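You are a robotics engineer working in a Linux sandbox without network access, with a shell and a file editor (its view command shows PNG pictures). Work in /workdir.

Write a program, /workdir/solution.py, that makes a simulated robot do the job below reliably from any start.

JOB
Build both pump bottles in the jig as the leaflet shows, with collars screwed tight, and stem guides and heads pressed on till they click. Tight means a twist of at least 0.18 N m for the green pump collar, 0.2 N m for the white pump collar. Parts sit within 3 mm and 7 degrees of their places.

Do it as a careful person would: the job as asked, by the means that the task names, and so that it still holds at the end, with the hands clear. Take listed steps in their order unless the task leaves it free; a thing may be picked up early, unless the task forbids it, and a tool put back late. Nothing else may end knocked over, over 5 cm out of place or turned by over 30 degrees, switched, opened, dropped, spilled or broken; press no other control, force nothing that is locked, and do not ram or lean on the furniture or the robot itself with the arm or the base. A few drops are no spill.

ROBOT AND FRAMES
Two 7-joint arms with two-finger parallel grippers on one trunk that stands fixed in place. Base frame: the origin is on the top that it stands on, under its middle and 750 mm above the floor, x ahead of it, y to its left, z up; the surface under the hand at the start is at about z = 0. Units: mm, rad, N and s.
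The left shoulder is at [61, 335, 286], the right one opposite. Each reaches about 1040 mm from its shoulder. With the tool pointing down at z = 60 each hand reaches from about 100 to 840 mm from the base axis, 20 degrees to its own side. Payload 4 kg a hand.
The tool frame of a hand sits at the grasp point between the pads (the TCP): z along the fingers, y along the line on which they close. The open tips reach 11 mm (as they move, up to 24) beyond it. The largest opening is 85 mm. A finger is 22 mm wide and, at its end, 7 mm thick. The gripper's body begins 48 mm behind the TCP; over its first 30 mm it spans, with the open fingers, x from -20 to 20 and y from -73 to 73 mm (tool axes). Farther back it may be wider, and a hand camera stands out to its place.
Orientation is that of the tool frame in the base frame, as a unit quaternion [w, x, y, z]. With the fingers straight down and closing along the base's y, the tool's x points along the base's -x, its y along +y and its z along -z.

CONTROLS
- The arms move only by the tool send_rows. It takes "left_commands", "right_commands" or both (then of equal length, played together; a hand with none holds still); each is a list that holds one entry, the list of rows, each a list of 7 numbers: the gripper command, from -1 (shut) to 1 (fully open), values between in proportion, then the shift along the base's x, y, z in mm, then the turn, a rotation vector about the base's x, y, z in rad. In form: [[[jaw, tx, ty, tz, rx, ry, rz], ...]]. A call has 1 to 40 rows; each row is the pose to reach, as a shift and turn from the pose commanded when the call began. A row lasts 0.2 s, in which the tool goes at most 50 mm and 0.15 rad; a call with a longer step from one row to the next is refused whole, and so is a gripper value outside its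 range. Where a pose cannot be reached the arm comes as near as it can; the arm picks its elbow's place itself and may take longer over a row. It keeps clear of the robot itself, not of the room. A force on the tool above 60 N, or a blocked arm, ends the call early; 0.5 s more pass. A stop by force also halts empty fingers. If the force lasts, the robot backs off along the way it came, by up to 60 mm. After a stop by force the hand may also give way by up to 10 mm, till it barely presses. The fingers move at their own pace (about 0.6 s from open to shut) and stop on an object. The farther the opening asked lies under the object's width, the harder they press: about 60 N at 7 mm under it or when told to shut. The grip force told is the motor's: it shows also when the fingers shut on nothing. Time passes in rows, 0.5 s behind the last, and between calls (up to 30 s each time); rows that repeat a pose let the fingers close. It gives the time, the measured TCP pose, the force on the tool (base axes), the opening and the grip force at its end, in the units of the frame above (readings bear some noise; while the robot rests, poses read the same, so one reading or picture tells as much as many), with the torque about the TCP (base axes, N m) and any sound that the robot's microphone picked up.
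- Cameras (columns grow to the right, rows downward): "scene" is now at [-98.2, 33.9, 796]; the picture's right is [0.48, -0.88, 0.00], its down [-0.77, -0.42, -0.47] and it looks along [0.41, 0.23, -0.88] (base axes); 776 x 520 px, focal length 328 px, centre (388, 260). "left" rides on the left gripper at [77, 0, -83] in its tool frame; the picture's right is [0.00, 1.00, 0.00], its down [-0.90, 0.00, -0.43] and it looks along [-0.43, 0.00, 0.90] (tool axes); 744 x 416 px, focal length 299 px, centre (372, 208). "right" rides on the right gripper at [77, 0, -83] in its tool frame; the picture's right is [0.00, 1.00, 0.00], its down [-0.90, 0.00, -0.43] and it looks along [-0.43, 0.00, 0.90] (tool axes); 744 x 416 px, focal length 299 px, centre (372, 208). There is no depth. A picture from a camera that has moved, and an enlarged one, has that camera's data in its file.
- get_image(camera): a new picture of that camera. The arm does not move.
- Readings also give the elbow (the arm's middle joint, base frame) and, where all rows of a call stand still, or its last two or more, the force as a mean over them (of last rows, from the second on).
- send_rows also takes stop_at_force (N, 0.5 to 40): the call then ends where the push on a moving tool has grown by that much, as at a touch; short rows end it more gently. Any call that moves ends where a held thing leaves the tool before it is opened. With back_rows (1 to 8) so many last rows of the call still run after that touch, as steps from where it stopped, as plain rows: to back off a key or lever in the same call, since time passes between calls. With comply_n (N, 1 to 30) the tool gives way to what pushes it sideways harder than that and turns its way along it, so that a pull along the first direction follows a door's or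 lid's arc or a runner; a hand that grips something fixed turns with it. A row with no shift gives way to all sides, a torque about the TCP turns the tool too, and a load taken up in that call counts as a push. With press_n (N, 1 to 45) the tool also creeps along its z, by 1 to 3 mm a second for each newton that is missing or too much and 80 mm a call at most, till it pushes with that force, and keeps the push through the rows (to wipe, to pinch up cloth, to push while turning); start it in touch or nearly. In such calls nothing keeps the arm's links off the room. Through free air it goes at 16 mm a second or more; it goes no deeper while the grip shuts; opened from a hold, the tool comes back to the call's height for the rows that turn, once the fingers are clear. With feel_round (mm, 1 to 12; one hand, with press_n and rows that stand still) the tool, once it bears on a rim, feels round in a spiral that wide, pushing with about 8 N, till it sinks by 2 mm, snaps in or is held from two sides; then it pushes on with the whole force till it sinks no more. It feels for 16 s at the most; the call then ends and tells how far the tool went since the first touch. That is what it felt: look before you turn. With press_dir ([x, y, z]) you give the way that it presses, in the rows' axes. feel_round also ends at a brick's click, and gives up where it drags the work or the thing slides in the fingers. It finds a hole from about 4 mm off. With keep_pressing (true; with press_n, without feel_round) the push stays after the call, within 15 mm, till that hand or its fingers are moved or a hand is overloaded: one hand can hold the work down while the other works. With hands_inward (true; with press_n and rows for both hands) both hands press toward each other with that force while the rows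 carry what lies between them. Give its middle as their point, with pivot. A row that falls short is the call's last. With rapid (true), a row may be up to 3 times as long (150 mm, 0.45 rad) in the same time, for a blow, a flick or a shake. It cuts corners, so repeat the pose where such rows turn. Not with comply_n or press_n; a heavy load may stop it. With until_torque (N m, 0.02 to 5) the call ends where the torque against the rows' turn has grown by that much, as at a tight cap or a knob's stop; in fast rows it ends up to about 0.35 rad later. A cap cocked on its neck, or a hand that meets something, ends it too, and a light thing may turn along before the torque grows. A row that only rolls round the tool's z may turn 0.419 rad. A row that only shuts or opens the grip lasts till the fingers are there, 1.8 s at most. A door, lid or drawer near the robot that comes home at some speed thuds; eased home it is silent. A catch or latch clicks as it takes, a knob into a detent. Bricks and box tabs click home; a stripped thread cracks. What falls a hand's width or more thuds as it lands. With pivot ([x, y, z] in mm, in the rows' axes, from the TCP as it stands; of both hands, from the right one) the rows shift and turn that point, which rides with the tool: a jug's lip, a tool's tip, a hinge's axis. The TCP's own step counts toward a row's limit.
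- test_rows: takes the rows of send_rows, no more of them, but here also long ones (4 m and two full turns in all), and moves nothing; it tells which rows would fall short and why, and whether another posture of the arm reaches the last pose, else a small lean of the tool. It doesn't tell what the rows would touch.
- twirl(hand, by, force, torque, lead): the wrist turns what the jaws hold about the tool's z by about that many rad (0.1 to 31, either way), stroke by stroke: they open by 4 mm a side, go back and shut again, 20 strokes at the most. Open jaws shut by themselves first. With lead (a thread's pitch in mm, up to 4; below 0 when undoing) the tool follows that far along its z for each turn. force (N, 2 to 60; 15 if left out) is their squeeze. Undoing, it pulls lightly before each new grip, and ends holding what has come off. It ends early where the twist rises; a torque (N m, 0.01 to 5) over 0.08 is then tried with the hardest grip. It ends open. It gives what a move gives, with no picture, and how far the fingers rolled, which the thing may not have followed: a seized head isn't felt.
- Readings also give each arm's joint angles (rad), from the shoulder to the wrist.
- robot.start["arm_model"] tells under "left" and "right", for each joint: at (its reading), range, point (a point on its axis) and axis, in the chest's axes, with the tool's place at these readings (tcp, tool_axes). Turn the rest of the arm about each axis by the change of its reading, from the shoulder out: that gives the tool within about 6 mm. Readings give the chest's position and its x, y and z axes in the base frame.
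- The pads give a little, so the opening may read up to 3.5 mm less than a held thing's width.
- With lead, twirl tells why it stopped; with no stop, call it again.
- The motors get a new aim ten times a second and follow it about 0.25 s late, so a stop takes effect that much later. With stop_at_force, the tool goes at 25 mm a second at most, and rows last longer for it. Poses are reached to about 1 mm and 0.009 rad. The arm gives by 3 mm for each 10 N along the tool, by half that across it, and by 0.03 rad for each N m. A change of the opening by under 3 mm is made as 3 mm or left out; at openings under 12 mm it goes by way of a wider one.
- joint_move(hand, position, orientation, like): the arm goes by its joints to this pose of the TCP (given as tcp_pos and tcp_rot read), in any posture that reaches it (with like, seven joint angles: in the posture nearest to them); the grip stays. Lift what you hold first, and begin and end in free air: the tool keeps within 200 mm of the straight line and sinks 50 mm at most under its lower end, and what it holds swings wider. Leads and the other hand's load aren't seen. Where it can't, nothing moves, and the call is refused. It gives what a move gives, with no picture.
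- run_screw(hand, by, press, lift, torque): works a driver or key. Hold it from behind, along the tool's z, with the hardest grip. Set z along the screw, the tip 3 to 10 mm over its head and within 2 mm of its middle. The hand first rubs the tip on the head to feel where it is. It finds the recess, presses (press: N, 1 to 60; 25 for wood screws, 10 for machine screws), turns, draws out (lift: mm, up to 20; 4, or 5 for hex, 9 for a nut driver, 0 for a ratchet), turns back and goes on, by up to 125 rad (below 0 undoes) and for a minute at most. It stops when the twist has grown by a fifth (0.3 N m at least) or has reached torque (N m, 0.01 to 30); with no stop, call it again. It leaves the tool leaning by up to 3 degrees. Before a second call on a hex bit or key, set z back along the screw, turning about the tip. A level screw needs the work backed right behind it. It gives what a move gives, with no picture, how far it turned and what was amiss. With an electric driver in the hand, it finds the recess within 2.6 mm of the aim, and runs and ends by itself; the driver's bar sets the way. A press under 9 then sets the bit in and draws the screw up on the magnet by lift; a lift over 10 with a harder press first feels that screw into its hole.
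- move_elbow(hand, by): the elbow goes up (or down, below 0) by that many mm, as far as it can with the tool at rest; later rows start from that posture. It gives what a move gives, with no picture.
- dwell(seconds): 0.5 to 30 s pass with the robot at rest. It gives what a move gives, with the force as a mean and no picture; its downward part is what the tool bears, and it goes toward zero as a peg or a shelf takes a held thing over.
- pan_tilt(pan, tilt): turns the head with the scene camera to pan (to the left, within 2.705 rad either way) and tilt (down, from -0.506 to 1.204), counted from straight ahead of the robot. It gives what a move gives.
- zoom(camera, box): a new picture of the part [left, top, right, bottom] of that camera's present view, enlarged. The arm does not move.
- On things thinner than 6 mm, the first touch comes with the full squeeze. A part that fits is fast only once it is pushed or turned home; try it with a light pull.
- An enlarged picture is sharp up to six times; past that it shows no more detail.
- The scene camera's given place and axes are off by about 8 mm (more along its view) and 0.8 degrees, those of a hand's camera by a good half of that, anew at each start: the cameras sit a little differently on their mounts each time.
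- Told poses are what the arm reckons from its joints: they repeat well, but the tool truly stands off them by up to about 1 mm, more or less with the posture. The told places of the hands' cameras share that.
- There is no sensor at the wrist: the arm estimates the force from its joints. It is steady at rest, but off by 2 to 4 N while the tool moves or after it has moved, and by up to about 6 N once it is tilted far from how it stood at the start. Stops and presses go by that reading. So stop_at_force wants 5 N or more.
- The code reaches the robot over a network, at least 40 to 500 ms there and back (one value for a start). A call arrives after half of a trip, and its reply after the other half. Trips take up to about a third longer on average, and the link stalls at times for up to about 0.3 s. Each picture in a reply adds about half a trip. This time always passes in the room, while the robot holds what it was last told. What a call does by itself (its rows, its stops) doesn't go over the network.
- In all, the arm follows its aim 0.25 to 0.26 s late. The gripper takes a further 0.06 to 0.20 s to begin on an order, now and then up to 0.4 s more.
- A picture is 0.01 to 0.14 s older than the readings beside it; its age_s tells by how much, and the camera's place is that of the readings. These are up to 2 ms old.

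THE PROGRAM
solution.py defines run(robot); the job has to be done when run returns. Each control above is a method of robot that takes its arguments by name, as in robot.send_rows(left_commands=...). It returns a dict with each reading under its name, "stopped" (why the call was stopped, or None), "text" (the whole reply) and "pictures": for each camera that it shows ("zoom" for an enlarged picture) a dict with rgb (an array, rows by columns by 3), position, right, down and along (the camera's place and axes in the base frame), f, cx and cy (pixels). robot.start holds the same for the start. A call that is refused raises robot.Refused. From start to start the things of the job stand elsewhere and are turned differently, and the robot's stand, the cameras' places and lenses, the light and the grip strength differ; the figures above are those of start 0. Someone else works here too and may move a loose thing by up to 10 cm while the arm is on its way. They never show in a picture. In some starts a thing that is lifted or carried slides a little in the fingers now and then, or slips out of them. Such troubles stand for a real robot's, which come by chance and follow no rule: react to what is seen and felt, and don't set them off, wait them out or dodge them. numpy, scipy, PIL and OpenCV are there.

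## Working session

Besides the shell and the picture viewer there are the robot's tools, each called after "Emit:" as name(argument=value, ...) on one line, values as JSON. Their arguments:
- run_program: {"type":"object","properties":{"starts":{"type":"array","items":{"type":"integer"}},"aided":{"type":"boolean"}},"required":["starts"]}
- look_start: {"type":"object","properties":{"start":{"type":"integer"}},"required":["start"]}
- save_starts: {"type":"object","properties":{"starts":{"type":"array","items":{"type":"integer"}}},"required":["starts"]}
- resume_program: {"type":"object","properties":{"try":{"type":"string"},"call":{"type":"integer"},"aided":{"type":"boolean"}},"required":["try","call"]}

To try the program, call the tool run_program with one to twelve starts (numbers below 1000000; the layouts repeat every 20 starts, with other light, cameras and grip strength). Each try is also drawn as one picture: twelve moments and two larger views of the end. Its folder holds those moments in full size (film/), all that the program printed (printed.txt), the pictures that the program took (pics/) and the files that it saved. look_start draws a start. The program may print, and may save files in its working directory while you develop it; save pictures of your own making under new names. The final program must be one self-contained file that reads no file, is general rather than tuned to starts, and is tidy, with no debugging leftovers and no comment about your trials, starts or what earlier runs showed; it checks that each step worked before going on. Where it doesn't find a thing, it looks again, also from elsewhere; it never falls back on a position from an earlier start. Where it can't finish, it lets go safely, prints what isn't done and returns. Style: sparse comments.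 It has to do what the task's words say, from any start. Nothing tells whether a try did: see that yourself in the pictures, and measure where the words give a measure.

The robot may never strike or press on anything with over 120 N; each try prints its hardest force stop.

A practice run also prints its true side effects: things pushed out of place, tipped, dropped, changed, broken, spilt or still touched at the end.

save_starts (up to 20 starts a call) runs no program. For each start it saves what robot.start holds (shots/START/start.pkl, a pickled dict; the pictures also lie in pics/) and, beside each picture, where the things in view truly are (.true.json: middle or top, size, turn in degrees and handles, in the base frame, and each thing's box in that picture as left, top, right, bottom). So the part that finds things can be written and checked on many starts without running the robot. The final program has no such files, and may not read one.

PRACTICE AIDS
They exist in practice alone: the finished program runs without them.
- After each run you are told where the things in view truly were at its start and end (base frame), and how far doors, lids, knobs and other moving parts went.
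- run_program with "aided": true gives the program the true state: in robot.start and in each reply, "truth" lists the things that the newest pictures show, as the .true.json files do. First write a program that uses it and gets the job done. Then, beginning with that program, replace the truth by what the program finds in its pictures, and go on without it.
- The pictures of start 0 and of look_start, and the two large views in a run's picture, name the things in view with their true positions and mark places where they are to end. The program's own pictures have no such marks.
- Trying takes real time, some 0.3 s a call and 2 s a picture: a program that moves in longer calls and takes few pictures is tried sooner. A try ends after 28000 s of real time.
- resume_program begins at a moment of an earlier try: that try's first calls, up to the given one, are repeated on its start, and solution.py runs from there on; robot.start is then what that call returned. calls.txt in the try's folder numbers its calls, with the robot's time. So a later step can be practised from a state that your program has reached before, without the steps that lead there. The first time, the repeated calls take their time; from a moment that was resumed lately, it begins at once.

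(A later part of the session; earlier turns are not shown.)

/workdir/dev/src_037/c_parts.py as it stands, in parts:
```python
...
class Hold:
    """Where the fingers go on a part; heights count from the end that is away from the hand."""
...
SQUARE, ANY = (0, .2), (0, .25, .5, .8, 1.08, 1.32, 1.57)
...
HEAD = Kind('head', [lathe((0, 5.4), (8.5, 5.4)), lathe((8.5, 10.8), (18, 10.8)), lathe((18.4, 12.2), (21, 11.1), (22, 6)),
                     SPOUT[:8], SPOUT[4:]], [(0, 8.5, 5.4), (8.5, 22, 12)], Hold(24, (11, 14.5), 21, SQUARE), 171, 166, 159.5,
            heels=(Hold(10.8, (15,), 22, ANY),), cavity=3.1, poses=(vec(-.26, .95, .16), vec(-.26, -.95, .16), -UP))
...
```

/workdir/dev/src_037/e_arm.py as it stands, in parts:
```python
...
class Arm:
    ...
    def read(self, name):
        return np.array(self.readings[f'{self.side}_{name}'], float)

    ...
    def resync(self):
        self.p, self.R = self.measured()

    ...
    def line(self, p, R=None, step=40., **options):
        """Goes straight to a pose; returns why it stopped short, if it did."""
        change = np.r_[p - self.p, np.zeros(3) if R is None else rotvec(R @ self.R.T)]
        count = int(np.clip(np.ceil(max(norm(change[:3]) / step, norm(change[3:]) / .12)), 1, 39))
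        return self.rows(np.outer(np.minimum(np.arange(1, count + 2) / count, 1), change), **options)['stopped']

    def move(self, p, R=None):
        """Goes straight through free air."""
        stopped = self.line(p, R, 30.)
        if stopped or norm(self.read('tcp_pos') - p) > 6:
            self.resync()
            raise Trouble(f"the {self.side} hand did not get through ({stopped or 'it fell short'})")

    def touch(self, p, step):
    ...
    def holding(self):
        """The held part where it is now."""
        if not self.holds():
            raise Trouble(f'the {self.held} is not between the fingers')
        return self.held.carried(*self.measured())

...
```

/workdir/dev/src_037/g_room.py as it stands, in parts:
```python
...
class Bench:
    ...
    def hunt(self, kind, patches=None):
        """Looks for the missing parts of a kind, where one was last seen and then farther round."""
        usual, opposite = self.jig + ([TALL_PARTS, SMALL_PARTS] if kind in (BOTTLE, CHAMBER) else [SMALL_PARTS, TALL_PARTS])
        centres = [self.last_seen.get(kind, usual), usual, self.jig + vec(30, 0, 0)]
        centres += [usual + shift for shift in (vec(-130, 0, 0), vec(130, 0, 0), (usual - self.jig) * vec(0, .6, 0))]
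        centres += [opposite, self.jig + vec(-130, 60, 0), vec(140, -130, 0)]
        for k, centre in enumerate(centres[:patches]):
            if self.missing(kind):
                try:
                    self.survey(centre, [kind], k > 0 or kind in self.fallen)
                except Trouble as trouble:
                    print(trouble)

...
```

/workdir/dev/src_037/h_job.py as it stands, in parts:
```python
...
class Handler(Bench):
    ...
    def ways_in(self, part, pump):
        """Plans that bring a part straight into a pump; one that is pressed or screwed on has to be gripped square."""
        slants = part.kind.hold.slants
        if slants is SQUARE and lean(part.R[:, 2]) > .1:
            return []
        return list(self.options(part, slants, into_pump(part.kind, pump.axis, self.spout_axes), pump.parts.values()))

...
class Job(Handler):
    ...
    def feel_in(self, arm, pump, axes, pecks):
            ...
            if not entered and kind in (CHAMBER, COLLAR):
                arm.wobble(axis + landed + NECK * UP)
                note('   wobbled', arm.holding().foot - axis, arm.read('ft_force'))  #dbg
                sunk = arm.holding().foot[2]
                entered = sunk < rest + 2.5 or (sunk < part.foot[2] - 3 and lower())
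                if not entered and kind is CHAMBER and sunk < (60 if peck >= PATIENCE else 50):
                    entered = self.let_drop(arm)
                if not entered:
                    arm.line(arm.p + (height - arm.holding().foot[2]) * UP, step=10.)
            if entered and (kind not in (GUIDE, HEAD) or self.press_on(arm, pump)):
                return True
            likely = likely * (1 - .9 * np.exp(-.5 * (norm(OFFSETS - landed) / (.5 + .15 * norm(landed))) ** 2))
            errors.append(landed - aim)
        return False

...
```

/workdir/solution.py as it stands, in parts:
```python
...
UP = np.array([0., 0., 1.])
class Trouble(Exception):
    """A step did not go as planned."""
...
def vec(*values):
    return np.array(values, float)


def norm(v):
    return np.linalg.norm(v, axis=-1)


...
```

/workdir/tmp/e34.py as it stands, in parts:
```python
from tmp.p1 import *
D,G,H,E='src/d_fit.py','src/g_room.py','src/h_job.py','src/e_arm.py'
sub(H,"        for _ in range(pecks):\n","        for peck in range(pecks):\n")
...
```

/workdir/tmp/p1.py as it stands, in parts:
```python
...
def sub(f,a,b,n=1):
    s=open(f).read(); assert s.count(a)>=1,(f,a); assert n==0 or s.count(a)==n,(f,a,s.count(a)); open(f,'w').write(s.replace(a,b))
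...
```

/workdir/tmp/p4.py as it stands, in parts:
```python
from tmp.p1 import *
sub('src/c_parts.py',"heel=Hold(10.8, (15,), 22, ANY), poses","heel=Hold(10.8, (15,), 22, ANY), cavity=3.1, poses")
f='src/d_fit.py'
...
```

```bash
cd /workdir; python3 -m tmp.lc 037_start456 right 346 387 collar; echo; python3 -m tmp.lc 037_start440 right 100 113; python3 -m tmp.lc 037_start440 left 100 113
```

```text
346 zoom None [] None None  [('green pump collar', [257.0, 258.0, 195.0], 0)]
347 send_rows (3, array([ -1.  ,  22.43,  39.17, -10.2 ,   0.  ,  -0.  ,   0.  ])) [] [279.6, 296.7, 204.8] [-1.7, -1.0, -1.0]  [('green pump collar', [279.0, 297.0, 185.0], 0)]
348 send_rows (2, array([ -1.,  -0.,  -0., -30.,   0.,  -0.,  -0.])) [] [279.4, 296.3, 175.6] [0.5, 0.6, -0.9]  [('green pump collar', [279.0, 297.0, 155.0], 0)]
349 send_rows (24, array([ -1. ,   0. ,   0. , -27.5,   0. ,   0. ,   0. ])) ['stop_at_force'] [279.8, 297.0, 158.9] [1.2, -0.2, 0.1] stopped in row 19 (right hand) [('green pump collar', [279.0, 298.0, 139.0], 0)]
350 send_rows (11, array([-1.,  0.,  0.,  0.,  0.,  0.,  0.])) ['press_n'] [280.1, 297.3, 158.8] [1.6, 0.9, 4.4]  [('green pump collar', [280.0, 298.0, 139.0], 0)]
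351 send_rows (2, array([-1. ,  0. ,  0. ,  3.1,  0. ,  0. ,  0. ])) [] [280.1, 297.4, 158.8] [1.9, 1.2, 1.4]  [('green pump collar', [280.0, 298.0, 139.0], 0)]
352 send_rows (2, array([-1.  , -0.49, -1.07, -0.  , -0.  , -0.  , -0.  ])) [] [279.7, 296.3, 158.9] [1.6, 2.2, 1.6]  [('green pump collar', [279.0, 297.0, 139.0], 0)]
353 send_rows (10, array([ -1. ,   0. ,   0. , -10.8,   0. ,   0. ,   0. ])) ['stop_at_force'] [279.7, 296.5, 158.9] [1.2, 1.5, -0.6] stopped in row 7 (right hand): [('green pump collar', [279.0, 297.0, 139.0], 0)]
354 send_rows (11, array([-1.,  0.,  0.,  0.,  0.,  0.,  0.])) ['press_n'] [279.6, 296.2, 158.7] [0.1, 0.1, 5.2]  [('green pump collar', [279.0, 297.0, 139.0], 0)]
355 send_rows (2, array([-1. ,  0. ,  0. ,  3.2,  0. ,  0. ,  0. ])) [] [279.3, 296.1, 158.8] [0.0, 0.0, 1.2]  [('green pump collar', [279.0, 296.0, 139.0], 0)]
356 send_rows (2, array([-1.  ,  0.74,  1.24, -0.  , -0.  ,  0.  , -0.  ])) [] [279.9, 296.6, 158.7] [-0.4, -0.7, 1.6]  [('green pump collar', [280.0, 297.0, 139.0], 0)]
357 send_rows (10, array([ -1. ,   0. ,   0. , -10.6,   0. ,   0. ,   0. ])) ['stop_at_force'] [280.1, 297.1, 158.7] [-0.5, -1.3, 0.6] stopped in row 7 (right hand): [('green pump collar', [280.0, 298.0, 139.0], 1)]
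358 send_rows (11, array([-1.,  0.,  0.,  0.,  0.,  0.,  0.])) ['press_n'] [280.4, 297.6, 158.6] [0.6, 0.2, 6.5]  [('green pump collar', [280.0, 298.0, 139.0], 1)]
359 send_rows (2, array([-1. ,  0. ,  0. ,  3.1,  0. ,  0. ,  0. ])) [] [280.2, 297.5, 158.7] [1.2, 0.5, 2.6]  [('green pump collar', [280.0, 298.0, 139.0], 1)]
360 send_rows (2, array([-1.  ,  0.26,  0.21,  0.  ,  0.  , -0.  , -0.  ])) [] [280.1, 297.4, 158.7] [1.3, 0.1, 2.6]  [('green pump collar', [280.0, 298.0, 139.0], 1)]
361 send_rows (10, array([ -1. ,   0. ,   0. , -10.6,   0. ,   0. ,   0. ])) ['stop_at_force'] [280.3, 297.6, 158.8] [1.6, 0.3, 1.0] stopped in row 7 (right hand): [('green pump collar', [280.0, 298.0, 139.0], 1)]
362 send_rows (11, array([-1.,  0.,  0.,  0.,  0.,  0.,  0.])) ['press_n'] [280.5, 297.7, 158.7] [-1.2, -1.6, 3.7]  [('green pump collar', [280.0, 298.0, 139.0], 1)]
363 send_rows (2, array([-1. ,  0. ,  0. ,  3.1,  0. ,  0. ,  0. ])) [] [280.5, 297.7, 158.8] [-1.0, -1.4, -0.3]  [('green pump collar', [280.0, 298.0, 139.0], 1)]
364 send_rows (2, array([-1.  , -1.29, -1.86,  0.  ,  0.  , -0.  , -0.  ])) [] [278.8, 296.1, 159.0] [-0.3, -0.9, 1.4]  [('green pump collar', [279.0, 297.0, 139.0], 1)]
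365 send_rows (11, array([ -1. ,   0. ,   0. , -10.9,   0. ,   0. ,   0. ])) ['stop_at_force'] [279.2, 295.6, 159.0] [-1.1, -0.9, -0.4] stopped in row 9 (right hand): [('green pump collar', [279.0, 296.0, 139.0], 0)]
366 send_rows (11, array([-1.,  0.,  0.,  0.,  0.,  0.,  0.])) ['press_n'] [279.2, 295.9, 158.7] [0.6, 0.1, 6.7]  [('green pump collar', [279.0, 296.0, 139.0], 1)]
367 send_rows (2, array([-1. ,  0. ,  0. ,  3.3,  0. ,  0. ,  0. ])) [] [279.0, 295.6, 158.8] [0.2, -0.3, 4.3]  [('green pump collar', [279.0, 296.0, 139.0], 1)]
368 send_rows (2, array([-1.  , -0.28,  1.21, -0.  , -0.  ,  0.  , -0.  ])) [] [279.0, 296.6, 158.7] [0.8, -0.2, 3.4]  [('green pump collar', [279.0, 297.0, 139.0], 1)]
369 send_rows (10, array([ -1. ,   0. ,   0. , -10.6,   0. ,   0. ,   0. ])) ['stop_at_force'] [278.2, 296.7, 157.5] [0.7, 0.0, -0.4] stopped in row 6 (right hand): [('green pump collar', [278.0, 297.0, 137.0], 1)]
370 send_rows (11, array([-1.,  0.,  0.,  0.,  0.,  0.,  0.])) ['press_n'] [279.1, 296.8, 158.8] [1.4, 1.1, 4.6]  [('green pump collar', [279.0, 297.0, 138.0], 1)]
371 send_rows (2, array([-1. ,  0. ,  0. ,  1.7,  0. ,  0. ,  0. ])) [] [278.9, 296.7, 158.8] [1.3, 1.0, 3.2]  [('green pump collar', [279.0, 297.0, 138.0], 1)]
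372 send_rows (2, array([-1.  ,  1.65, -0.63,  0.  ,  0.  ,  0.01, -0.  ])) [] [279.7, 296.5, 158.6] [-0.4, 1.7, 3.9]  [('green pump collar', [279.0, 297.0, 138.0], 2)]
373 send_rows (10, array([ -1. ,   0. ,   0. , -10.5,   0. ,   0. ,   0. ])) ['stop_at_force'] [280.0, 296.4, 158.6] [-0.1, 0.8, 0.5] stopped in row 7 (right hand): [('green pump collar', [280.0, 297.0, 138.0], 2)]
374 send_rows (11, array([-1.,  0.,  0.,  0.,  0.,  0.,  0.])) ['press_n'] [280.8, 297.1, 158.6] [-0.2, -1.5, 6.3]  [('green pump collar', [280.0, 298.0, 138.0], 2)]
375 send_rows (2, array([-1.,  0.,  0.,  3.,  0.,  0.,  0.])) [] [280.9, 296.4, 158.8] [0.3, -0.1, 3.0]  [('green pump collar', [280.0, 297.0, 139.0], 2)]
376 send_rows (3, array([-1.  ,  0.  ,  0.  , 56.88,  0.  ,  0.  ,  0.  ])) [] [280.2, 295.6, 213.8] [1.3, -2.1, -1.5]  [('green pump collar', [280.0, 296.0, 194.0], 2)]
377 send_rows (3, array([ -1.  , -23.39, -39.44,  -2.68,  -0.  ,  -0.01,  -0.  ])) [] [256.7, 256.2, 209.9] [0.8, 0.1, -1.6]  [('green pump collar', [256.0, 256.0, 190.0], 2)]
378 dwell None [] [256.8, 256.2, 209.9] [0.7, 0.2, -1.6]  [('green pump collar', [257.0, 256.0, 190.0], 2)]
379 dwell None [] [256.8, 256.3, 209.9] [0.7, 0.5, -1.4]  [('green pump collar', [257.0, 256.0, 190.0], 2)]
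380 send_rows (2, array([-1.  ,  0.  ,  0.  ,  5.78,  0.  ,  0.  ,  0.  ])) [] [256.8, 256.0, 216.3] [0.5, 0.2, -2.1]  [('green pump collar', [257.0, 256.0, 196.0], 2)]
381 joint_move None [] [257.7, 257.0, 215.0] [0.7, 0.2, -1.1]  [('green pump collar', [257.0, 258.0, 195.0], 2)]
382 zoom None [] None None  [('green pump collar', [257.0, 258.0, 195.0], 2)]
383 send_rows (3, array([ -1.  ,  22.09,  37.79, -10.13,   0.01,  -0.01,   0.  ])) [] [279.6, 295.7, 205.1] [-0.4, -1.1, -0.5]  [('green pump collar', [280.0, 296.0, 185.0], 1)]
384 send_rows (3, array([ -1.,  -0.,  -0., -30.,   0.,  -0.,   0.])) [] [279.5, 295.7, 175.4] [1.1, -0.6, 0.5]  [('green pump collar', [279.0, 296.0, 155.0], 1)]
385 send_rows (24, array([ -1.  ,   0.  ,   0.  , -27.43,   0.  ,   0.  ,   0.  ])) ['stop_at_force'] [279.0, 296.0, 150.6] [1.0, -0.1, 1.4]  [('green pump collar', [279.0, 297.0, 130.0], 0)]
386 send_rows (2, array([-0.08,  0.  ,  0.  ,  0.  ,  0.  ,  0.  ,  0.  ])) [] [279.0, 295.8, 148.0] [1.1, -0.3, -0.3]  [('green pump collar', [278.0, 296.0, 130.0], 0)]

100 send_rows (2, array([-1.  ,  0.  ,  0.  ,  3.43,  0.  ,  0.  ,  0.  ])) [] [182.5, 289.0, 198.4] [0.1, -0.7, 4.6]  []
101 send_rows (2, array([-1.  ,  0.36, -2.63,  0.1 , -0.01,  0.  , -0.  ])) [] [183.6, 285.7, 199.0] [-0.7, 1.5, 2.4]  []
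102 send_rows (36, array([ -1. ,   0. ,   0. , -41.8,   0. ,   0. ,   0. ])) ['stop_at_force'] [183.1, 288.1, 198.7] [0.3, -1.4, 1.9] stopped in row 8 (right hand): []
103 send_rows (11, array([-1.,  0.,  0.,  0.,  0.,  0.,  0.])) ['press_n'] [183.1, 289.5, 198.0] [1.6, -0.7, 6.1]  []
104 send_rows (2, array([-1.  ,  0.  ,  0.  ,  3.65,  0.  ,  0.  ,  0.  ])) [] [183.1, 288.7, 198.0] [-0.3, -0.6, 2.7]  []
105 send_rows (2, array([-1.  ,  0.08, -3.37,  0.15, -0.02,  0.  , -0.  ])) [] [183.7, 284.9, 198.4] [0.0, 2.3, 3.3]  []
106 send_rows (36, array([ -1.  ,   0.  ,   0.  , -41.22,   0.  ,   0.  ,   0.  ])) ['stop_at_force'] [182.8, 286.6, 158.9] [0.5, -1.3, 4.2]  []
107 send_rows (2, array([-1.  ,  0.  ,  0.  ,  1.26,  0.  ,  0.  ,  0.  ])) [] [183.0, 285.8, 158.9] [1.2, -1.1, 5.4]  []
108 send_rows (2, array([-1.  ,  0.  ,  0.  ,  1.62,  0.  ,  0.  ,  0.  ])) [] [183.0, 285.8, 159.0] [0.7, 0.0, 2.2]  []
109 send_rows (2, array([-0.3,  0. ,  0. ,  0. ,  0. ,  0. ,  0. ])) [] [182.8, 284.5, 157.4] [-1.6, -0.2, -1.3]  []
110 send_rows (2, array([-0.3 ,  0.  ,  0.  , 27.54,  0.  ,  0.  ,  0.  ])) [] [183.5, 285.0, 185.1] [-1.1, -1.7, -1.7]  []
111 dwell None [] [183.5, 284.8, 184.6] [-1.1, -1.7, -1.6]  []
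112 dwell None [] [183.5, 284.9, 184.7] [-1.1, -1.7, -1.5]  []
100 send_rows None [] [435.6, 329.4, 763.8] [-1.8, 0.7, -0.9]  []
101 send_rows None [] [435.6, 329.4, 763.7] [-1.8, 0.7, -0.9]  []
102 send_rows None ['stop_at_force'] [435.6, 329.4, 763.7] [-1.8, 0.7, -0.9] stopped in row 8 (right hand): []
103 send_rows None ['press_n'] [435.6, 329.4, 763.7] [-1.8, 0.7, -1.0]  []
104 send_rows None [] [435.6, 329.4, 763.8] [-2.0, 0.8, -1.0]  []
105 send_rows None [] [435.6, 329.4, 763.7] [-1.9, 0.8, -1.0]  []
106 send_rows None ['stop_at_force'] [435.6, 329.4, 763.8] [-1.9, 0.7, -1.0]  []
107 send_rows None [] [435.6, 329.4, 763.8] [-1.8, 0.8, -1.0]  []
108 send_rows None [] [435.6, 329.4, 763.7] [-1.8, 0.8, -1.1]  []
109 send_rows None [] [435.6, 329.4, 763.7] [-1.9, 0.6, -0.8]  []
110 send_rows None [] [435.6, 329.5, 763.7] [-1.9, 0.8, -1.1]  []
111 dwell None [] [435.6, 329.4, 763.7] [-1.8, 0.6, -1.0]  []
112 dwell None [] [435.6, 329.5, 763.7] [-1.9, 0.7, -1.0]  []
```

```bash
cd /workdir; cat tmp/p1.py; cat > tmp/fix38.py <<'EOF'
from tmp.p1 import sub
sub('src/e_arm.py', '''        """Goes straight through free air."""
        stopped = self.line(p, R, 30.)
        if stopped or norm(self.read('tcp_pos') - p) > 6:
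            self.resync()
            raise Trouble(f"the {self.side} hand did not get through ({stopped or 'it fell short'})")
''', '''        """Goes straight through free air; after a touch, it may take a second go to get there."""
        for _ in range(2):
            stopped = self.line(p, R, 30.)
            if not stopped and norm(self.read('tcp_pos') - p) < 6:
                return
            self.resync()
            if stopped or norm(self.read('ft_force')) > 10:
                break
        raise Trouble(f"the {self.side} hand did not get through ({stopped or 'it fell short'})")
''')
sub('src/h_job.py', '''                    arm.line(arm.p + (height - arm.holding().foot[2]) * UP, step=10.)
''', '''                    arm.line(arm.p + (height + 4 - arm.holding().foot[2]) * UP, step=10.)
                    arm.resync()
''')
sub('src/h_job.py', "if slants is SQUARE and lean", "if max(slants) < .5 and lean")
sub('src/c_parts.py', "Hold(24, (11, 14.5), 21, SQUARE)", "Hold(24, (11, 14.5), 21, (*SQUARE, .4))")
sub('src/g_room.py', "self.jig + vec(-130, 60, 0), vec(140, -130, 0)]", "self.jig + vec(-130, 60, 0), self.jig + vec(180, 60, 0), vec(140, -130, 0)]")
EOF
python3 -m tmp.fix38; grep -n "SQUARE" src/*.py; sh mk.sh; awk '{print length}' solution.py | sort -n | awk '{a[int($1/10)*10]++} END {for (k in a) print k, a[k]}' | sort -n | tail -6
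```

```text
import re
def sub(f,a,b,n=1):
    s=open(f).read(); assert s.count(a)>=1,(f,a); assert n==0 or s.count(a)==n,(f,a,s.count(a)); open(f,'w').write(s.replace(a,b))
def between(f,a,b,new):
    s=open(f).read(); i=s.index(a); j=s.index(b,i) if b else len(s); open(f,'w').write(s[:i]+new+s[j:])
src/c_parts.py:42:SQUARE, ANY = (0, .2), (0, .25, .5, .8, 1.08, 1.32, 1.57)
src/c_parts.py:60:              Hold(29.1, (6, 9.5), 17, SQUARE), 146, 121, 114.5,
src/c_parts.py:62:GUIDE = Kind('guide', [lathe((0, 11.8), (11, 11.8), (12, 10.9))], [(0, 12, 11.8)], Hold(23.6, (4, 6), 11.5, SQUARE), 171, 135, 134,
src/c_parts.py:65:                     SPOUT[:8], SPOUT[4:]], [(0, 8.5, 5.4), (8.5, 22, 12)], Hold(24, (11, 14.5), 21, (*SQUARE, .4)), 171, 166, 159.5,
2350 lines
100 110
110 78
120 51
130 24
140 4
150 1
```

```bash
cd /workdir; cat src/b_view.py
```

```text
# ---------------------------------------------------------------- pictures

class View:
    """A picture with its camera's corrected place and axes."""

    def __init__(self, picture, cast=np.zeros(3)):
        self.rgb = np.asarray(picture['rgb'])
        self.height, self.width = self.rgb.shape[:2]
        self.f = picture['f']
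        self.middle = vec(picture['cx'] - .5, picture['cy'] - .5)
        axes = np.stack([picture['right'], picture['down'], picture['along']], 1)
        self.told = vec(*picture['position']), Rotation.from_matrix(axes).as_matrix()
        self.eye, self.axes = self.told
        self.cast, self.hand, self.screens = cast, None, []

    def correct(self, correction):
        place, axes = self.told
        self.eye, self.axes = place + axes @ correction[:3], axes @ turn(correction[3:] / 100)

    def project(self, X):
        q = (X - self.eye) @ self.axes
        return q[..., :2] / np.maximum(q[..., 2:], 1) * self.f + self.middle

    def scale(self, X):
        """Pixels to the millimetre at X."""
        return self.f / np.maximum((X - self.eye) @ self.axes[:, 2], 1)

    def rays(self, uv):
        return np.concatenate([(uv - self.middle) / self.f, np.ones(uv.shape[:-1] + (1,))], -1) @ self.axes.T

    def on_plane(self, uv, z):
        ray = self.rays(uv)
        return self.eye + ray * ((z - self.eye[2]) / ray[..., 2:])

    def shows(self, uv, border=3):
        return ((uv > border) & (uv < vec(self.width, self.height) - 1 - border)).all(-1)

    def rectified(self, X):
        return sample(self.rgb, self.project(X)).astype(np.float32)


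def sample(image, uv):
    flat = uv.reshape(-1, 2).astype(np.float32)
    count = len(flat)
    flat = np.pad(flat, ((0, -count % 512), (0, 0))).reshape(-1, 512, 2)
    values = cv2.remap(image, flat, None, cv2.INTER_LINEAR, borderMode=cv2.BORDER_REPLICATE)
    return values.reshape(-1, *image.shape[2:])[:count].reshape(uv.shape[:-1] + image.shape[2:])


def tones(rgb):
    """Log brightness, redness and blueness."""
    r, g, b = np.moveaxis(np.log(rgb.astype(np.float32) + 8), -1, 0)
    return np.stack([(r + g + b) / 3, r - g, b - g], -1)


def strongest(values, offsets):
    """Where each row of values peaks, between the samples, and how high; the ends do not count."""
    rows, index = np.arange(len(values)), values[:, 1:-1].argmax(1) + 1
    a, b, c = (values[rows, index + k] for k in (-1, 0, 1))
    place = index + np.clip(.5 * (a - c) / np.minimum(a - 2 * b + c, -1e-9), -1, 1)
    return np.interp(place, np.arange(len(offsets)), offsets), b * (b >= np.maximum(a, c))


def bright_edge(view, X, toward, reach):
    """Pixels near the points X where the picture turns brighter toward the given side, and which points have one."""
    offsets = np.linspace(-reach, reach, 61)
    bright = view.rectified(X[:, None] + toward[:, None] * offsets[:, None]).sum(-1)
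    shift, strength = strongest(ndimage.gaussian_filter1d(bright, 3, axis=1, order=1, mode='nearest'), offsets)
    uv = view.project(X + toward * shift[:, None])
    return uv, view.shows(uv) & (strength > .5 * np.median(strength))


# ---------------------------------------------------------------- the jig and the room round it

JIG_TOP, RING_RADIUS, SOCKET_SPACING = 32., 40., 94.


def find_rings(view, centre, reach, step):
    """Rough centres of the blue and the orange ring, or None."""
    span = np.arange(-reach, reach, step)
    X = grid(centre[0] + span, centre[1] + span, [JIG_TOP])[:, :, 0]
    rgb = view.rectified(X)
    blue = (rgb[..., 2] - rgb[..., 0]) / (rgb.sum(-1) + 30) * view.shows(view.project(X))
    radius = norm(grid(*[np.arange(-(48 // step), 48 // step + 1) * step] * 2))
    band, round_it = (abs(radius - 36.5) < 3), (abs(radius - 44) < 2.5) | (abs(radius - 29.5) < 2)
    kernel = (band / band.sum() - round_it / round_it.sum()).astype(np.float32)
    response = cv2.filter2D(blue.astype(np.float32), -1, kernel)

    def peaks(r):
        at = np.argwhere((r == ndimage.maximum_filter(r, 7)) & (r > .025))
        return [(r[i, j], X[i, j]) for i, j in at]
    pairs = [(min(a, b), A, B) for a, A in peaks(response) for b, B in peaks(-response)
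             if abs(norm(A - B) - SOCKET_SPACING) < 13]
    return np.array(max(pairs, key=lambda pair: pair[0])[1:]) if pairs else None


def ring_edge(view, centre):
    """Pixels on the outer edge of a coloured ring."""
    rays = heading(np.linspace(0, 2 * np.pi, 90, endpoint=False))
    uv, found = bright_edge(view, centre + RING_RADIUS * rays, rays, 5.)
    return uv[found]


def pad_misfit(view, gap):
    """Finds two sharp edges on each fingertip; returns a function that tells how far off the camera sees them."""
    p, R = view.hand
    rows = [(side * (gap / 2 + 1.35), z, side, 0) for side in (-1, 1) for z in np.linspace(8, 34, 12)]
    rows += [(side * (gap / 2 + y), 37.4, 0, 1) for side in (-1, 1) for y in np.linspace(2.7, 5.7, 10)]
    X = p + np.array([(PAD_HALF, y, tip_reach(gap) - z) for y, z, _, _ in rows]) @ R.T
    toward = np.array([(0, y, z) for _, _, y, z in rows]) @ R.T
    uv, found = bright_edge(view, X, toward, 2.5)

    def misfit(correction):
        view.correct(correction)
        return 8 * ((view.eye - X) * unit(np.cross(view.rays(uv), np.cross(toward, R[:, 0])))).sum(1)[found]
    return misfit


def fit_rings(views, edges, rough, correction=None, more=lambda correction: []):
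    """Socket centres from the rings' edges; without a correction given, the camera's is fitted too."""
    blue, orange = rough

    def sockets(x):
        return vec(x[0], x[1], JIG_TOP) + np.outer([.5, -.5], SOCKET_SPACING * heading(x[2]))

    def misfit(x):
        parts = [[4 * (x[3] - RING_RADIUS)]]
        if correction is None:
            parts += [x[4:] / vec(8, 8, 12, 1, 1, 1), more(x[4:])]
        for view, rings in zip(views, edges):
            view.correct(x[4:] if correction is None else correction)
            parts += [norm(view.on_plane(uv, JIG_TOP) - c) - x[3] for uv, c in zip(rings, sockets(x))]
        return np.concatenate(parts)
    x = np.r_[(blue + orange)[:2] / 2, np.arctan2(*(blue - orange)[1::-1]), RING_RADIUS, np.zeros(6 * (correction is None))]
    for scale in (2., .5):
        x = least_squares(misfit, x, loss='soft_l1', f_scale=scale).x
    return sockets(x), x[4:], np.median(abs(misfit(x)))


def best_border(view, score, origins, directions, length):
    """Of the given lines on the table, the one across which score rises most (toward the line's left)."""
    along = np.linspace(*length, 60)[:, None]
    best = -np.inf, None, None
    for direction in directions:
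        left = np.cross(UP, direction)
        line = origins[:, None, None] + (along * direction)[:, None] + vec(-11, -5, 5, 11)[:, None] * left
        values = score(tones(view.rectified(line)))
        rise = np.maximum(values[..., 2:].min(-1) - values[..., :2].max(-1), 0).mean(1)
        rise = ndimage.gaussian_filter1d(rise, 1.5)
        best = max(best, (rise.max(), origins[rise.argmax()], left), key=lambda b: b[0])
    return best


def room_borders(view, jig):
    """The foot lines of the wall and of the leaflet, each as a point and the way into it."""
    def not_wood(t):
        return 1 - np.clip((t[..., 1] - t[..., 2] - .3) / .2, 0, 1)
    foot = vec(jig[0], jig[1], 0)
    wall = best_border(view, not_wood, foot + np.outer(np.arange(250, 600, 2), [0, 1, 0]),
                       heading(np.radians(np.arange(-4, 5))), (100, 480))
    leaflet = best_border(view, lambda t: not_wood(t) * (t[..., 0] > 4.2), foot + np.outer(np.arange(150, 450, 2), [1, 0, 0]),
                          heading(np.radians(np.arange(-110, -69, 2))), (-90, 230))
    return wall, leaflet
```

```bash
cd /workdir; cat src/d_fit.py
```

```text
# ---------------------------------------------------------------- matching parts to pictures

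def ramp(values, zero, one):
    return np.clip((values - zero) / (one - zero), 0, 1)


def blurred(image, sigma):
    return cv2.GaussianBlur(image, (0, 0), max(sigma, .6))


def closed(image, reach):
    return cv2.morphologyEx(image, cv2.MORPH_CLOSE, np.ones((2 * int(reach) + 1,) * 2, np.uint8))


def develop(view, X, usual):
    """Adds a view's tones, and maps of how well each pixel suits each colour of part near X; usual is the board's warmth."""
    scale = min(view.scale(X), 30)
    view.tones = (tones(blurred(view.rgb.astype(np.float32), .1 * scale)) - view.cast).astype(np.float32)
    bright, red, blue = np.moveaxis(blurred(view.tones, .4 * scale), -1, 0)
    warm = red - blue
    green = ramp(-red - blue, .03, .11) * ramp(warm, .1, -.1)
    board = warm[(warm > usual - .09) & (warm < -.17) & (green < .1)]
    board = min(np.median(board) if board.size > warm.size / 20 else usual, -.24)
    light = view.tones[..., 0]
    ripple = blurred(abs(light - cv2.medianBlur(np.uint8(light * 40), 2 * int(1.5 * scale + .5) + 1) / np.float32(40)), 1.2 * scale)

    def paler(than, by):
        return ramp(warm, than, than + by) * ramp(warm, .35, .15) * (1 - green)
    coolest = min(board, usual + .03)
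    white = paler(coolest + .04, .06)
    white = np.maximum(white, closed(white, 7 * scale) * paler(coolest + .02, .04))
    steel = closed(paler(board - .03, .06), 1.8 * scale) * ramp(ripple, .016, .032)
    wood = np.median(bright[warm > .4]) if (warm > .4).any() else 0
    view.maps = {'green': green, 'white': white, 'cream': paler(board + .04, .06), 'steel': steel,
                 'blue': ramp(warm - usual, -.02, -.14), 'brown': ramp(warm, -.1, .1) * ramp(bright - wood, .1, .4),
                 'not wood': ramp(warm, .35, .05)}
    return view


def find_edges(view, part, uv, normals, inner, reach, fine):
    """How far outward of each outline pixel the picture's edge lies (mm), and how plain it is (0 to 1)."""
    scale = view.scale(part.middle())
    blur = max(.8 / scale, reach / 7) if fine else max(reach / 5, 1 / scale)
    step = blur / 1.5
    offsets = np.arange(-round(reach / step) - 3, round(reach / step) + 4) * step
    line = uv[:, None] + normals[:, None] * scale * offsets[:, None]
    slope = 3.8 * ndimage.gaussian_filter1d(sample(view.tones if fine else view.maps[part.colour], line), 1.5, 1, 1, mode='nearest')
    response = np.tanh(norm(slope * vec(1, 3, 3)) / .6) if fine else -slope * ~inner[:, None]
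    shift, _ = strongest(response * np.exp(-.7 * (offsets / reach) ** 2), offsets)
    at = np.clip(np.round((shift - offsets[0]) / step).astype(int), 0, len(offsets) - 1)
    return shift, ramp(response[np.arange(len(uv)), at], .1, .6)


def moved(part, change):
    """A copy shifted by change[:3] and turned about its middle by change[3:]."""
    new, R, middle = copy.copy(part), turn(change[3:]), part.middle()
    new.foot, new.R = middle + change[:3] + R @ (part.foot - middle), R @ part.R
    return new


def difference(part, other):
    """The change that takes other to part; a roll about a round part's axis does not count."""
    R = part.R @ other.R.T if part.kind is HEAD else swing(other.R[:, 2], part.R[:, 2])
    return np.r_[part.middle() - other.middle(), rotvec(R)]


def leeway(shift, tilt, roll=None, axes=np.eye(3)):
    """The stiffness that holds a fit near a guess which may be off by these spreads along and about the axes."""
    spread = np.r_[np.broadcast_to(shift, 3), np.broadcast_to(tilt, 2), roll or np.max(tilt)]
    frame = np.kron(np.eye(2), axes)
    return frame @ np.diag(spread ** -2.) @ frame.T


FREE = leeway(30, 2.)
COARSE, FINE = (6, 6, 4, 4, 3, 2.5, 2), (1.5, 1.2, 1, .8, .8)


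def fit(guess, views, screens=(), stiffness=FREE, coarse=COARSE, fine=FINE):
    """Moves a guess till its outline lies on the edges in the views."""
    part = guess
    if guess.kind is SPRING and coarse:
        coarse, fine = (*coarse, 2, 2, 2), ()
    if guess.kind is BOTTLE:
        coarse, fine = (), (*(1.5 * reach for reach in coarse), *fine)
    for k, reach in enumerate((*coarse, *fine)):
        A, b = stiffness + leeway(2 * reach, .1 * reach), -stiffness @ difference(part, guess)
        for view in views:
            X, uv, normals, inner = part.outline(view, screens)
            if len(X) < 5:
                continue
            shift, weight = find_edges(view, part, uv, normals, inner, reach, k >= len(coarse))
            weight = weight / (1 + (2 * shift / reach) ** 2) * (8 / reach) ** 2 / 10
            across = np.c_[normals, -(normals * (uv - view.middle)).sum(1) / view.f] @ view.axes.T
            J = np.c_[across, np.cross(X - part.middle(), across)]
            A, b = A + (J.T * weight) @ J, b + J.T @ (weight * shift)
        part = moved(part, np.linalg.solve(A, b))
        if part.kind is not HEAD:
            part.R = swing(guess.R[:, 2], part.R[:, 2]) @ guess.R
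    return part


def edge_scores(parts, views, screens, changes):
    """For many small changes of the parts' poses at once, how well their outlines lie on edges (0 to 1)."""
    total, count = 0, 1e-9
    for view in views:
        scale = view.scale(parts[0].middle())
        smooth = blurred(view.tones, .2 * scale)
        for part in parts:
            X, _, normals, _ = part.outline(view, screens)
            if len(X):
                uv = view.project(part.middle() + changes[:, None, :3] + (X - part.middle()) @ turn(changes[:, 3:]).swapaxes(1, 2))
                step = normals * max(.4 * scale, 1)
                contrast = norm((sample(smooth, uv + step) - sample(smooth, uv - step)) * vec(1, 3, 3))
                total, count = total + np.nan_to_num(np.tanh(contrast / .3), nan=.3).sum(1), count + len(X)
    return total / count + np.zeros(len(changes))


def level_shift(parts, views, screens, reach, doubt=.001):
    """The level shift that lays the parts' outlines best on edges, and how well they lie there."""
    shift = np.zeros(6)
    for span in (np.arange(-reach, reach + .1, .4), np.linspace(-.4, .4, 9)):
        changes = shift + grid(span, span, *[[0]] * 4).reshape(-1, 6)
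        scores = edge_scores(parts, views, screens, changes)
        shift = changes[np.argmax(scores - doubt * norm(changes) ** 2)]
    return shift[:3], scores.max()


def relocated(part, views, screens):
    """Where a part in a pump is seen to be, and how well its outline lies there."""
    ways = np.zeros((1, 6))
    if part.kind is HEAD:
        ways = np.outer(np.arange(-8, 9), vec(0, 0, 0, 0, 0, .04))
    span = np.arange(-3, 3.1, .5)
    changes = (grid(span, span, np.arange(-3, 6.1, 1.), *[[0]] * 3).reshape(-1, 1, 6) + ways).reshape(-1, 6)
    scores = edge_scores([part], views, screens, changes)
    best = changes[np.argmax(scores - .006 * norm(changes))]
    return fit(moved(part, best), views, screens, leeway(1, .02, .05), ()), scores.max()


def glint(kind, view, axis):
    """How bright a chamber's dark floor is where a ball or a spring would cover it, against the wall round it."""
    def rings(*radii):
        return view.rectified(vec(*axis, SPRING.seat) + np.multiply.outer(radii, CIRCLE)).mean()
    return (rings(3.2, 3.6, 4) if kind is BALL else rings(5.7, 6.1, 6.5, 6.9, 7.3)) / rings(9, 9.5)


def in_hand(expected, view):
    """Where a held part is; it can only have slid or turned along the pads."""
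    if expected.kind is SPRING:     # its coils give edges wherever it is
        return expected
    R = view.hand[1]
    x, z, pitch = grid(np.arange(-3, 3.1, .5), np.arange(-8, 8.1, .5), np.arange(-10, 11) * .03 * (expected.kind is not BALL)).reshape(-1, 3).T
    changes = np.c_[np.outer(x, R[:, 0]) + np.outer(z, R[:, 2]), np.outer(pitch, R[:, 1])]
    scores = edge_scores([expected], [view], (), changes)
    best = np.argmax(scores - .012 * abs(x) - .008 * abs(z) - .25 * abs(pitch))
    slid = scores[best] > scores[(abs(x) < 1.1) & (abs(z) < 1.1) & (abs(pitch) < .04)].max() + .08
    guess = moved(expected, changes[best] * slid)
    part = fit(guess, [view], (), leeway(vec(1, .4, 1.5) if slid else vec(.3, .3, .3), vec(.004, .04 if slid else .006), .02, R), (), (1.5, 1, .8, .8))
    note('   in hand', slid, np.r_[x[best], z[best], pitch[best]], round(scores[best], 2), difference(part, expected) @ np.kron(np.eye(2), R))  #dbg
    return part


def support(part, views, screens=()):
    """For each view, how well the part's colour fills its outline and ends there, and how many points tell."""
    scores, counts = [], []
    for view in views:
        X, uv, normals, inner = part.outline(view, screens)
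        uv, out = uv[~inner], normals[~inner] * view.scale(part.middle())
        values = sample(view.maps[part.colour], uv[:, None] + out[:, None] * vec(-2.5, -1.2, 1.3, 2.5)[:, None]) if len(uv) else np.zeros((1, 4))
        scores.append(np.maximum(values[:, :2].mean(1) - values[:, 2:].mean(1), 0).mean())
        counts.append(len(uv))
    return vec(*scores), vec(*counts)


def sharpness(part, views, screens=()):
    """For each view, the share of the outline that lies on an edge."""
    shares = []
    for view in views:
        X, uv, normals, inner = part.outline(view, screens)
        shift, weight = find_edges(view, part, uv, normals, inner, 1.5, True) if len(uv) else (np.zeros(1), np.zeros(1))
        shares.append((weight * ramp(abs(shift), 1, .4)).mean())
    return vec(*shares)


def upside_down(part, view):
    """Whether a standing collar or guide, seen at a slant, shows the opening that belongs to its other end."""
    kind, upright = part.kind, part.R[2, 2] > 0
    centre = part.at(kind.height * upright)

    def step(radius):
        within, without = (sample(view.tones, view.project(centre + r * CIRCLE)) for r in (radius - .55, radius + .55))
        return norm((without - within) * vec(1, 3, 3))
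    narrow = np.mean(step(kind.mouth) > step(kind.cavity - .2))
    telling = abs(part.R[2, 2]) > .98 and .26 < lean(unit(view.eye - centre)) < 1
    note('   opening', upright, round(narrow, 2), telling)  #dbg
    return telling and (narrow < .4 if upright else narrow > .65)


def sparkle(view, X):
    """How much brighter than round it the picture gets within a ball's breadth of each point."""
    uv, scale = view.project(X)[..., None, :], view.scale(X)[..., None, None]
    disc = np.concatenate([radius * CIRCLE[::step] for radius, step in ((.6, 12), (1.4, 6), (2.1, 4), (2.8, 3))])
    within, round_it = (sample(view.tones[..., 0], uv + scale * offsets[:, :2]) for offsets in (disc, 6.8 * CIRCLE[::3]))
    return within.max(-1) - np.sort(round_it, -1)[..., -4]


def rating(part, views, screens=()):
    """From 0 to 1, how well the views bear a part out."""
    scores, counts = support(part, views, screens)
    if part.kind is BALL:
        scores = ramp(vec(*[sparkle(view, part.middle()) for view in views]), .05, .55)
    elif part.kind is BOTTLE:
        X = part.middle() + .6 * (part.points() - part.middle())
        scores = ramp(vec(*[sample(view.maps[part.colour], view.project(X)).mean() for view in views]), 0, .3)
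        scores = (scores * sharpness(part, views, screens)) ** .65
    elif part.kind is not SPRING:
        scores = np.sqrt(scores * sharpness(part, views, screens))
    weights = ramp(counts / max(counts.max(), 1 if part.kind is BALL else 30), .15, .6)
    return scores @ weights / max(weights.sum(), min(len(views), 2))


# ---------------------------------------------------------------- searching a space for parts

VOXEL = 2.


def hull(views, colour, X):
    """How far the views agree that each point has the colour."""
    values = []
    for view in views:
        uv = view.project(X)
        values.append(np.where(view.shows(uv), sample(view.maps[colour], uv), np.float32(2)))
    values = np.sort(values, 0)
    return np.where(values[1] < 2, (values[0] + values[1]) / 2, 0)


def attitudes(kind, steepest):
    rings = [(0, 1), (.4, 6), (.8, 12), (1.2, 16), (1.57, 16), (2.2, 8), (3.1, 1)]
    axes = np.array([heading(2 * np.pi * k / count) * np.sin(slant) + UP * np.cos(slant)
                     for slant, count in rings if slant <= steepest for k in range(count)])
    rolls = about(2, ALL_ROUND if kind is HEAD else [0])
    return (swing(UP, axes)[:, None] @ rolls).reshape(-1, 3, 3)


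def toppled(kind):
    """The attitudes in which a part lies when it has fallen over."""
    return (about(2, np.arange(32) * np.pi / 16)[:, None] @ swing(unit(np.array(kind.poses)), UP)).reshape(-1, 3, 3)


def stencil(model):
    """Points in a part and points just round it, from its middle, and their weights."""
    X = model.middle() + np.random.default_rng(0).uniform(-1, 1, (60000, 3)) * max(model.kind.height - model.bare, 64) * .65
    X, hollow = X[X[:, 2] > model.bare], model.kind.mouth * (model.kind is COLLAR)
    depth = clearance(X[:, None], 0, model.solids())
    within, round_it = X[(depth < -.5) & (norm(X[:, :2]) > hollow)][:40], X[(depth > 2.5) & (depth < 5.5)][:60]
    return np.r_[within, round_it] - model.middle(), np.r_[np.ones(len(within)) / len(within), -np.ones(len(round_it)) / len(round_it)]


def candidates(model, volume, low, turns, count):
    """The poses at which a part's shape best suits a volume of its colour, well apart from each other."""
    points, weights = stencil(model)
    border = int(norm(points).max() / VOXEL) + 2
    padded = np.pad(volume, border).astype(np.float32)
    strides = np.array(padded.strides) // padded.itemsize
    places = 2 * np.argwhere(ndimage.maximum_filter(volume, 11 if model.kind is COLLAR else 3)[::2, ::2, ::2] > .45)
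    if not len(places):
        return
    at = (places + border) @ strides
    scores = np.array([padded.ravel()[at[:, None] + np.round(points @ R.T / VOXEL).astype(int) @ strides] @ weights for R in turns])
    for _ in range(count):
        k, i = np.unravel_index(scores.argmax(), scores.shape)
        if scores[k, i] < .15:
            return
        yield Part(model.kind, model.colour, low + VOXEL * places[i] - turns[k] @ model.middle(), turns[k], model.bare)
        pointer = turns[:, :, 0 if model.kind is HEAD else 2]
        alike = pointer @ pointer[k] > (-2 if model.kind is SPRING else .5)
        scores[np.ix_(alike, norm(places - places[i]) * VOXEL < max(13, model.kind.width * .8))] = 0


def at_rest(part, views, screens):
    """The poses near a fitted part's in which it would stand or lie exactly on a level."""
    levels = vec(0, BOARD_TOP, JIG_TOP, *{HEAD: [HEAD_FOOT], CHAMBER: [CHAMBER_FOOT]}.get(part.kind, []))
    for settling in part.settlings():
        if norm(settling) < .6:
            guess = fit(moved(part, np.r_[0, 0, 0, settling]), views, screens, leeway(3, .002, .3), coarse=(2,))
            for rise in levels - guess.lowest():
                if abs(rise) < (8 if part.kind is BOTTLE else 5):
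                    yield fit(moved(guess, vec(0, 0, rise, 0, 0, 0)), views, screens, leeway(vec(3, 3, .02), .001, .3), coarse=(2,))


def refined(part, views, screens):
    """A closer fit of a part whose height and tilt are known fairly well."""
    exact = norm(part.settlings()).min() < .01
    stiffness = leeway(vec(4, 4, .02 if exact else 1), .001 if exact else .06, .15)
    if part.kind is SPRING:
        return fit(part, views, screens, stiffness)
    return fit(moved(part, np.r_[level_shift([part], views, screens, 5)[0], 0, 0, 0]), views, screens, stiffness, ())


def overlap(part, other):
    return clearance(np.array([part.at(h) for h in np.linspace(part.bare, part.kind.height, 7)[1:-1]]), 0, other.solids()) < 2


def search(wanted, views, low, high, solids, screens, tumbled):
    """Yields what might be the wanted parts (models at the origin) in a box of space, each with a score."""
    X = grid(*[np.arange(a, b, VOXEL) for a, b in zip(low, high)]).astype(np.float32)
    volumes = {}
    for model in {str(model): model for model in wanted}.values():
        if model.colour not in volumes:
            volume = volumes[model.colour] = hull(views, model.colour, X)
            volume[volume > 0] *= clearance(X[volume > 0][:, None], 0, solids, 4) > 1.5
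        kind, volume, whole = model.kind, volumes[model.colour], Part(model.kind, model.colour)
        guesses = [*candidates(model, volume, low, attitudes(kind, 0), 6)]
        if tumbled or kind in (SPRING, PISTON):
            guesses += candidates(whole, volume, low, attitudes(kind, 3.2 if tumbled else 1.6), 8)
        if kind is BOTTLE or (kind in (COLLAR, GUIDE, HEAD) and not tumbled):
            tilt = .18 if kind is BOTTLE else .4
            guesses += [moved(guess, np.r_[0, 0, 0, tilt * way]) for guess in guesses[:2] for way in CIRCLE[::8]]
        lying = [fit(guess, views, screens, leeway(30, .01, 2.)) for guess in candidates(whole, volume, low, toppled(kind), 6 * tumbled)]
        free = [fit(guess, views, screens) for guess in guesses + lying]
        for part in free + [pose for part in free + lying for pose in at_rest(part, views, screens)]:
            part.score = rating(part, views, screens) - (part in free) * (.07 + .1 * (norm(part.settlings()).min() < .15))
            yield part


def blanked(view, lines, bodies):
    """A copy of a view without the outlines of some convex sets of points, and without the whole of some others."""
    view, blank = copy.copy(view), np.zeros((view.height, view.width), np.uint8)
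    for k, X in enumerate(lines + bodies):
        corners = cv2.convexHull(np.int32(np.round(view.project(X))))
        cv2.polylines(blank, [corners], True, 1, max(int(view.scale(X[0])), 1))
        if k >= len(lines):
            cv2.fillConvexPoly(blank, corners, 1)
    view.tones = np.where(blank[..., None], np.float32(np.nan), view.tones)
    return view


def outlined(model, views, places, count):
    """The poses at rest on some places of a level in which a part's outline lies best on edges, whatever its colour."""
    centre, guesses = places.mean(0), []
    changes = np.c_[places - centre, np.zeros(places.shape)]
    for R in (np.eye(3), *toppled(model.kind)):
        part = Part(model.kind, model.colour, R=R)
        part.foot = centre - vec(*part.middle()[:2], part.lowest())
        if all(norm(difference(part, other)[3:]) > .1 for _, other in guesses):
            scores = edge_scores([part], views, (), changes)
            guesses.append((scores.max(), moved(part, changes[scores.argmax()])))
    return [guess for _, guess in sorted(guesses, key=lambda pair: -pair[0])[:count]]


def specks(view, X):
    """A map of the bright spots that stand alone and are too short to be a line, for balls near X."""
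    scale = view.scale(X)
    light, half = tones(blurred(view.rgb.astype(np.float32), .15 * scale))[..., 0], int(7 * scale)
    lines = [cv2.line(np.zeros((2 * half + 1,) * 2, np.uint8), *np.int32(np.round(half + np.outer([-half, half], way[:2]))).tolist(), 1)
             for way in CIRCLE[:24:2]]
    spots = light - np.max([cv2.morphologyEx(light, cv2.MORPH_OPEN, line | line[::-1, ::-1]) for line in lines], 0)
    radius = norm(grid(*[np.arange(-int(10 * scale), int(10 * scale) + 1) / scale] * 2))
    disc, ring = radius < 3.2, (radius > 6) & (radius < 10)
    return cv2.filter2D(np.minimum(spots, .5), -1, np.float32(disc / disc.sum() - 2.5 * ring / ring.sum()))


def ball_scores(views, X, screens):
    """How plainly each point shows a speck in the two views that show it least."""
    values = []
    for view in views:
        uv = view.project(X)
        shown = view.shows(uv, 12) & ~np.any([screen.hides(view.eye, X) for screen in (*view.screens, *screens)], 0)
        values.append(np.where(shown, sample(specks(view, X.mean(0)), uv), 9))
    values = np.sort(values, 0)
    return np.where(values[1] < 9, np.minimum((values[0] + values[1]) / 2, 2 * values[0] + .02), 0)
```

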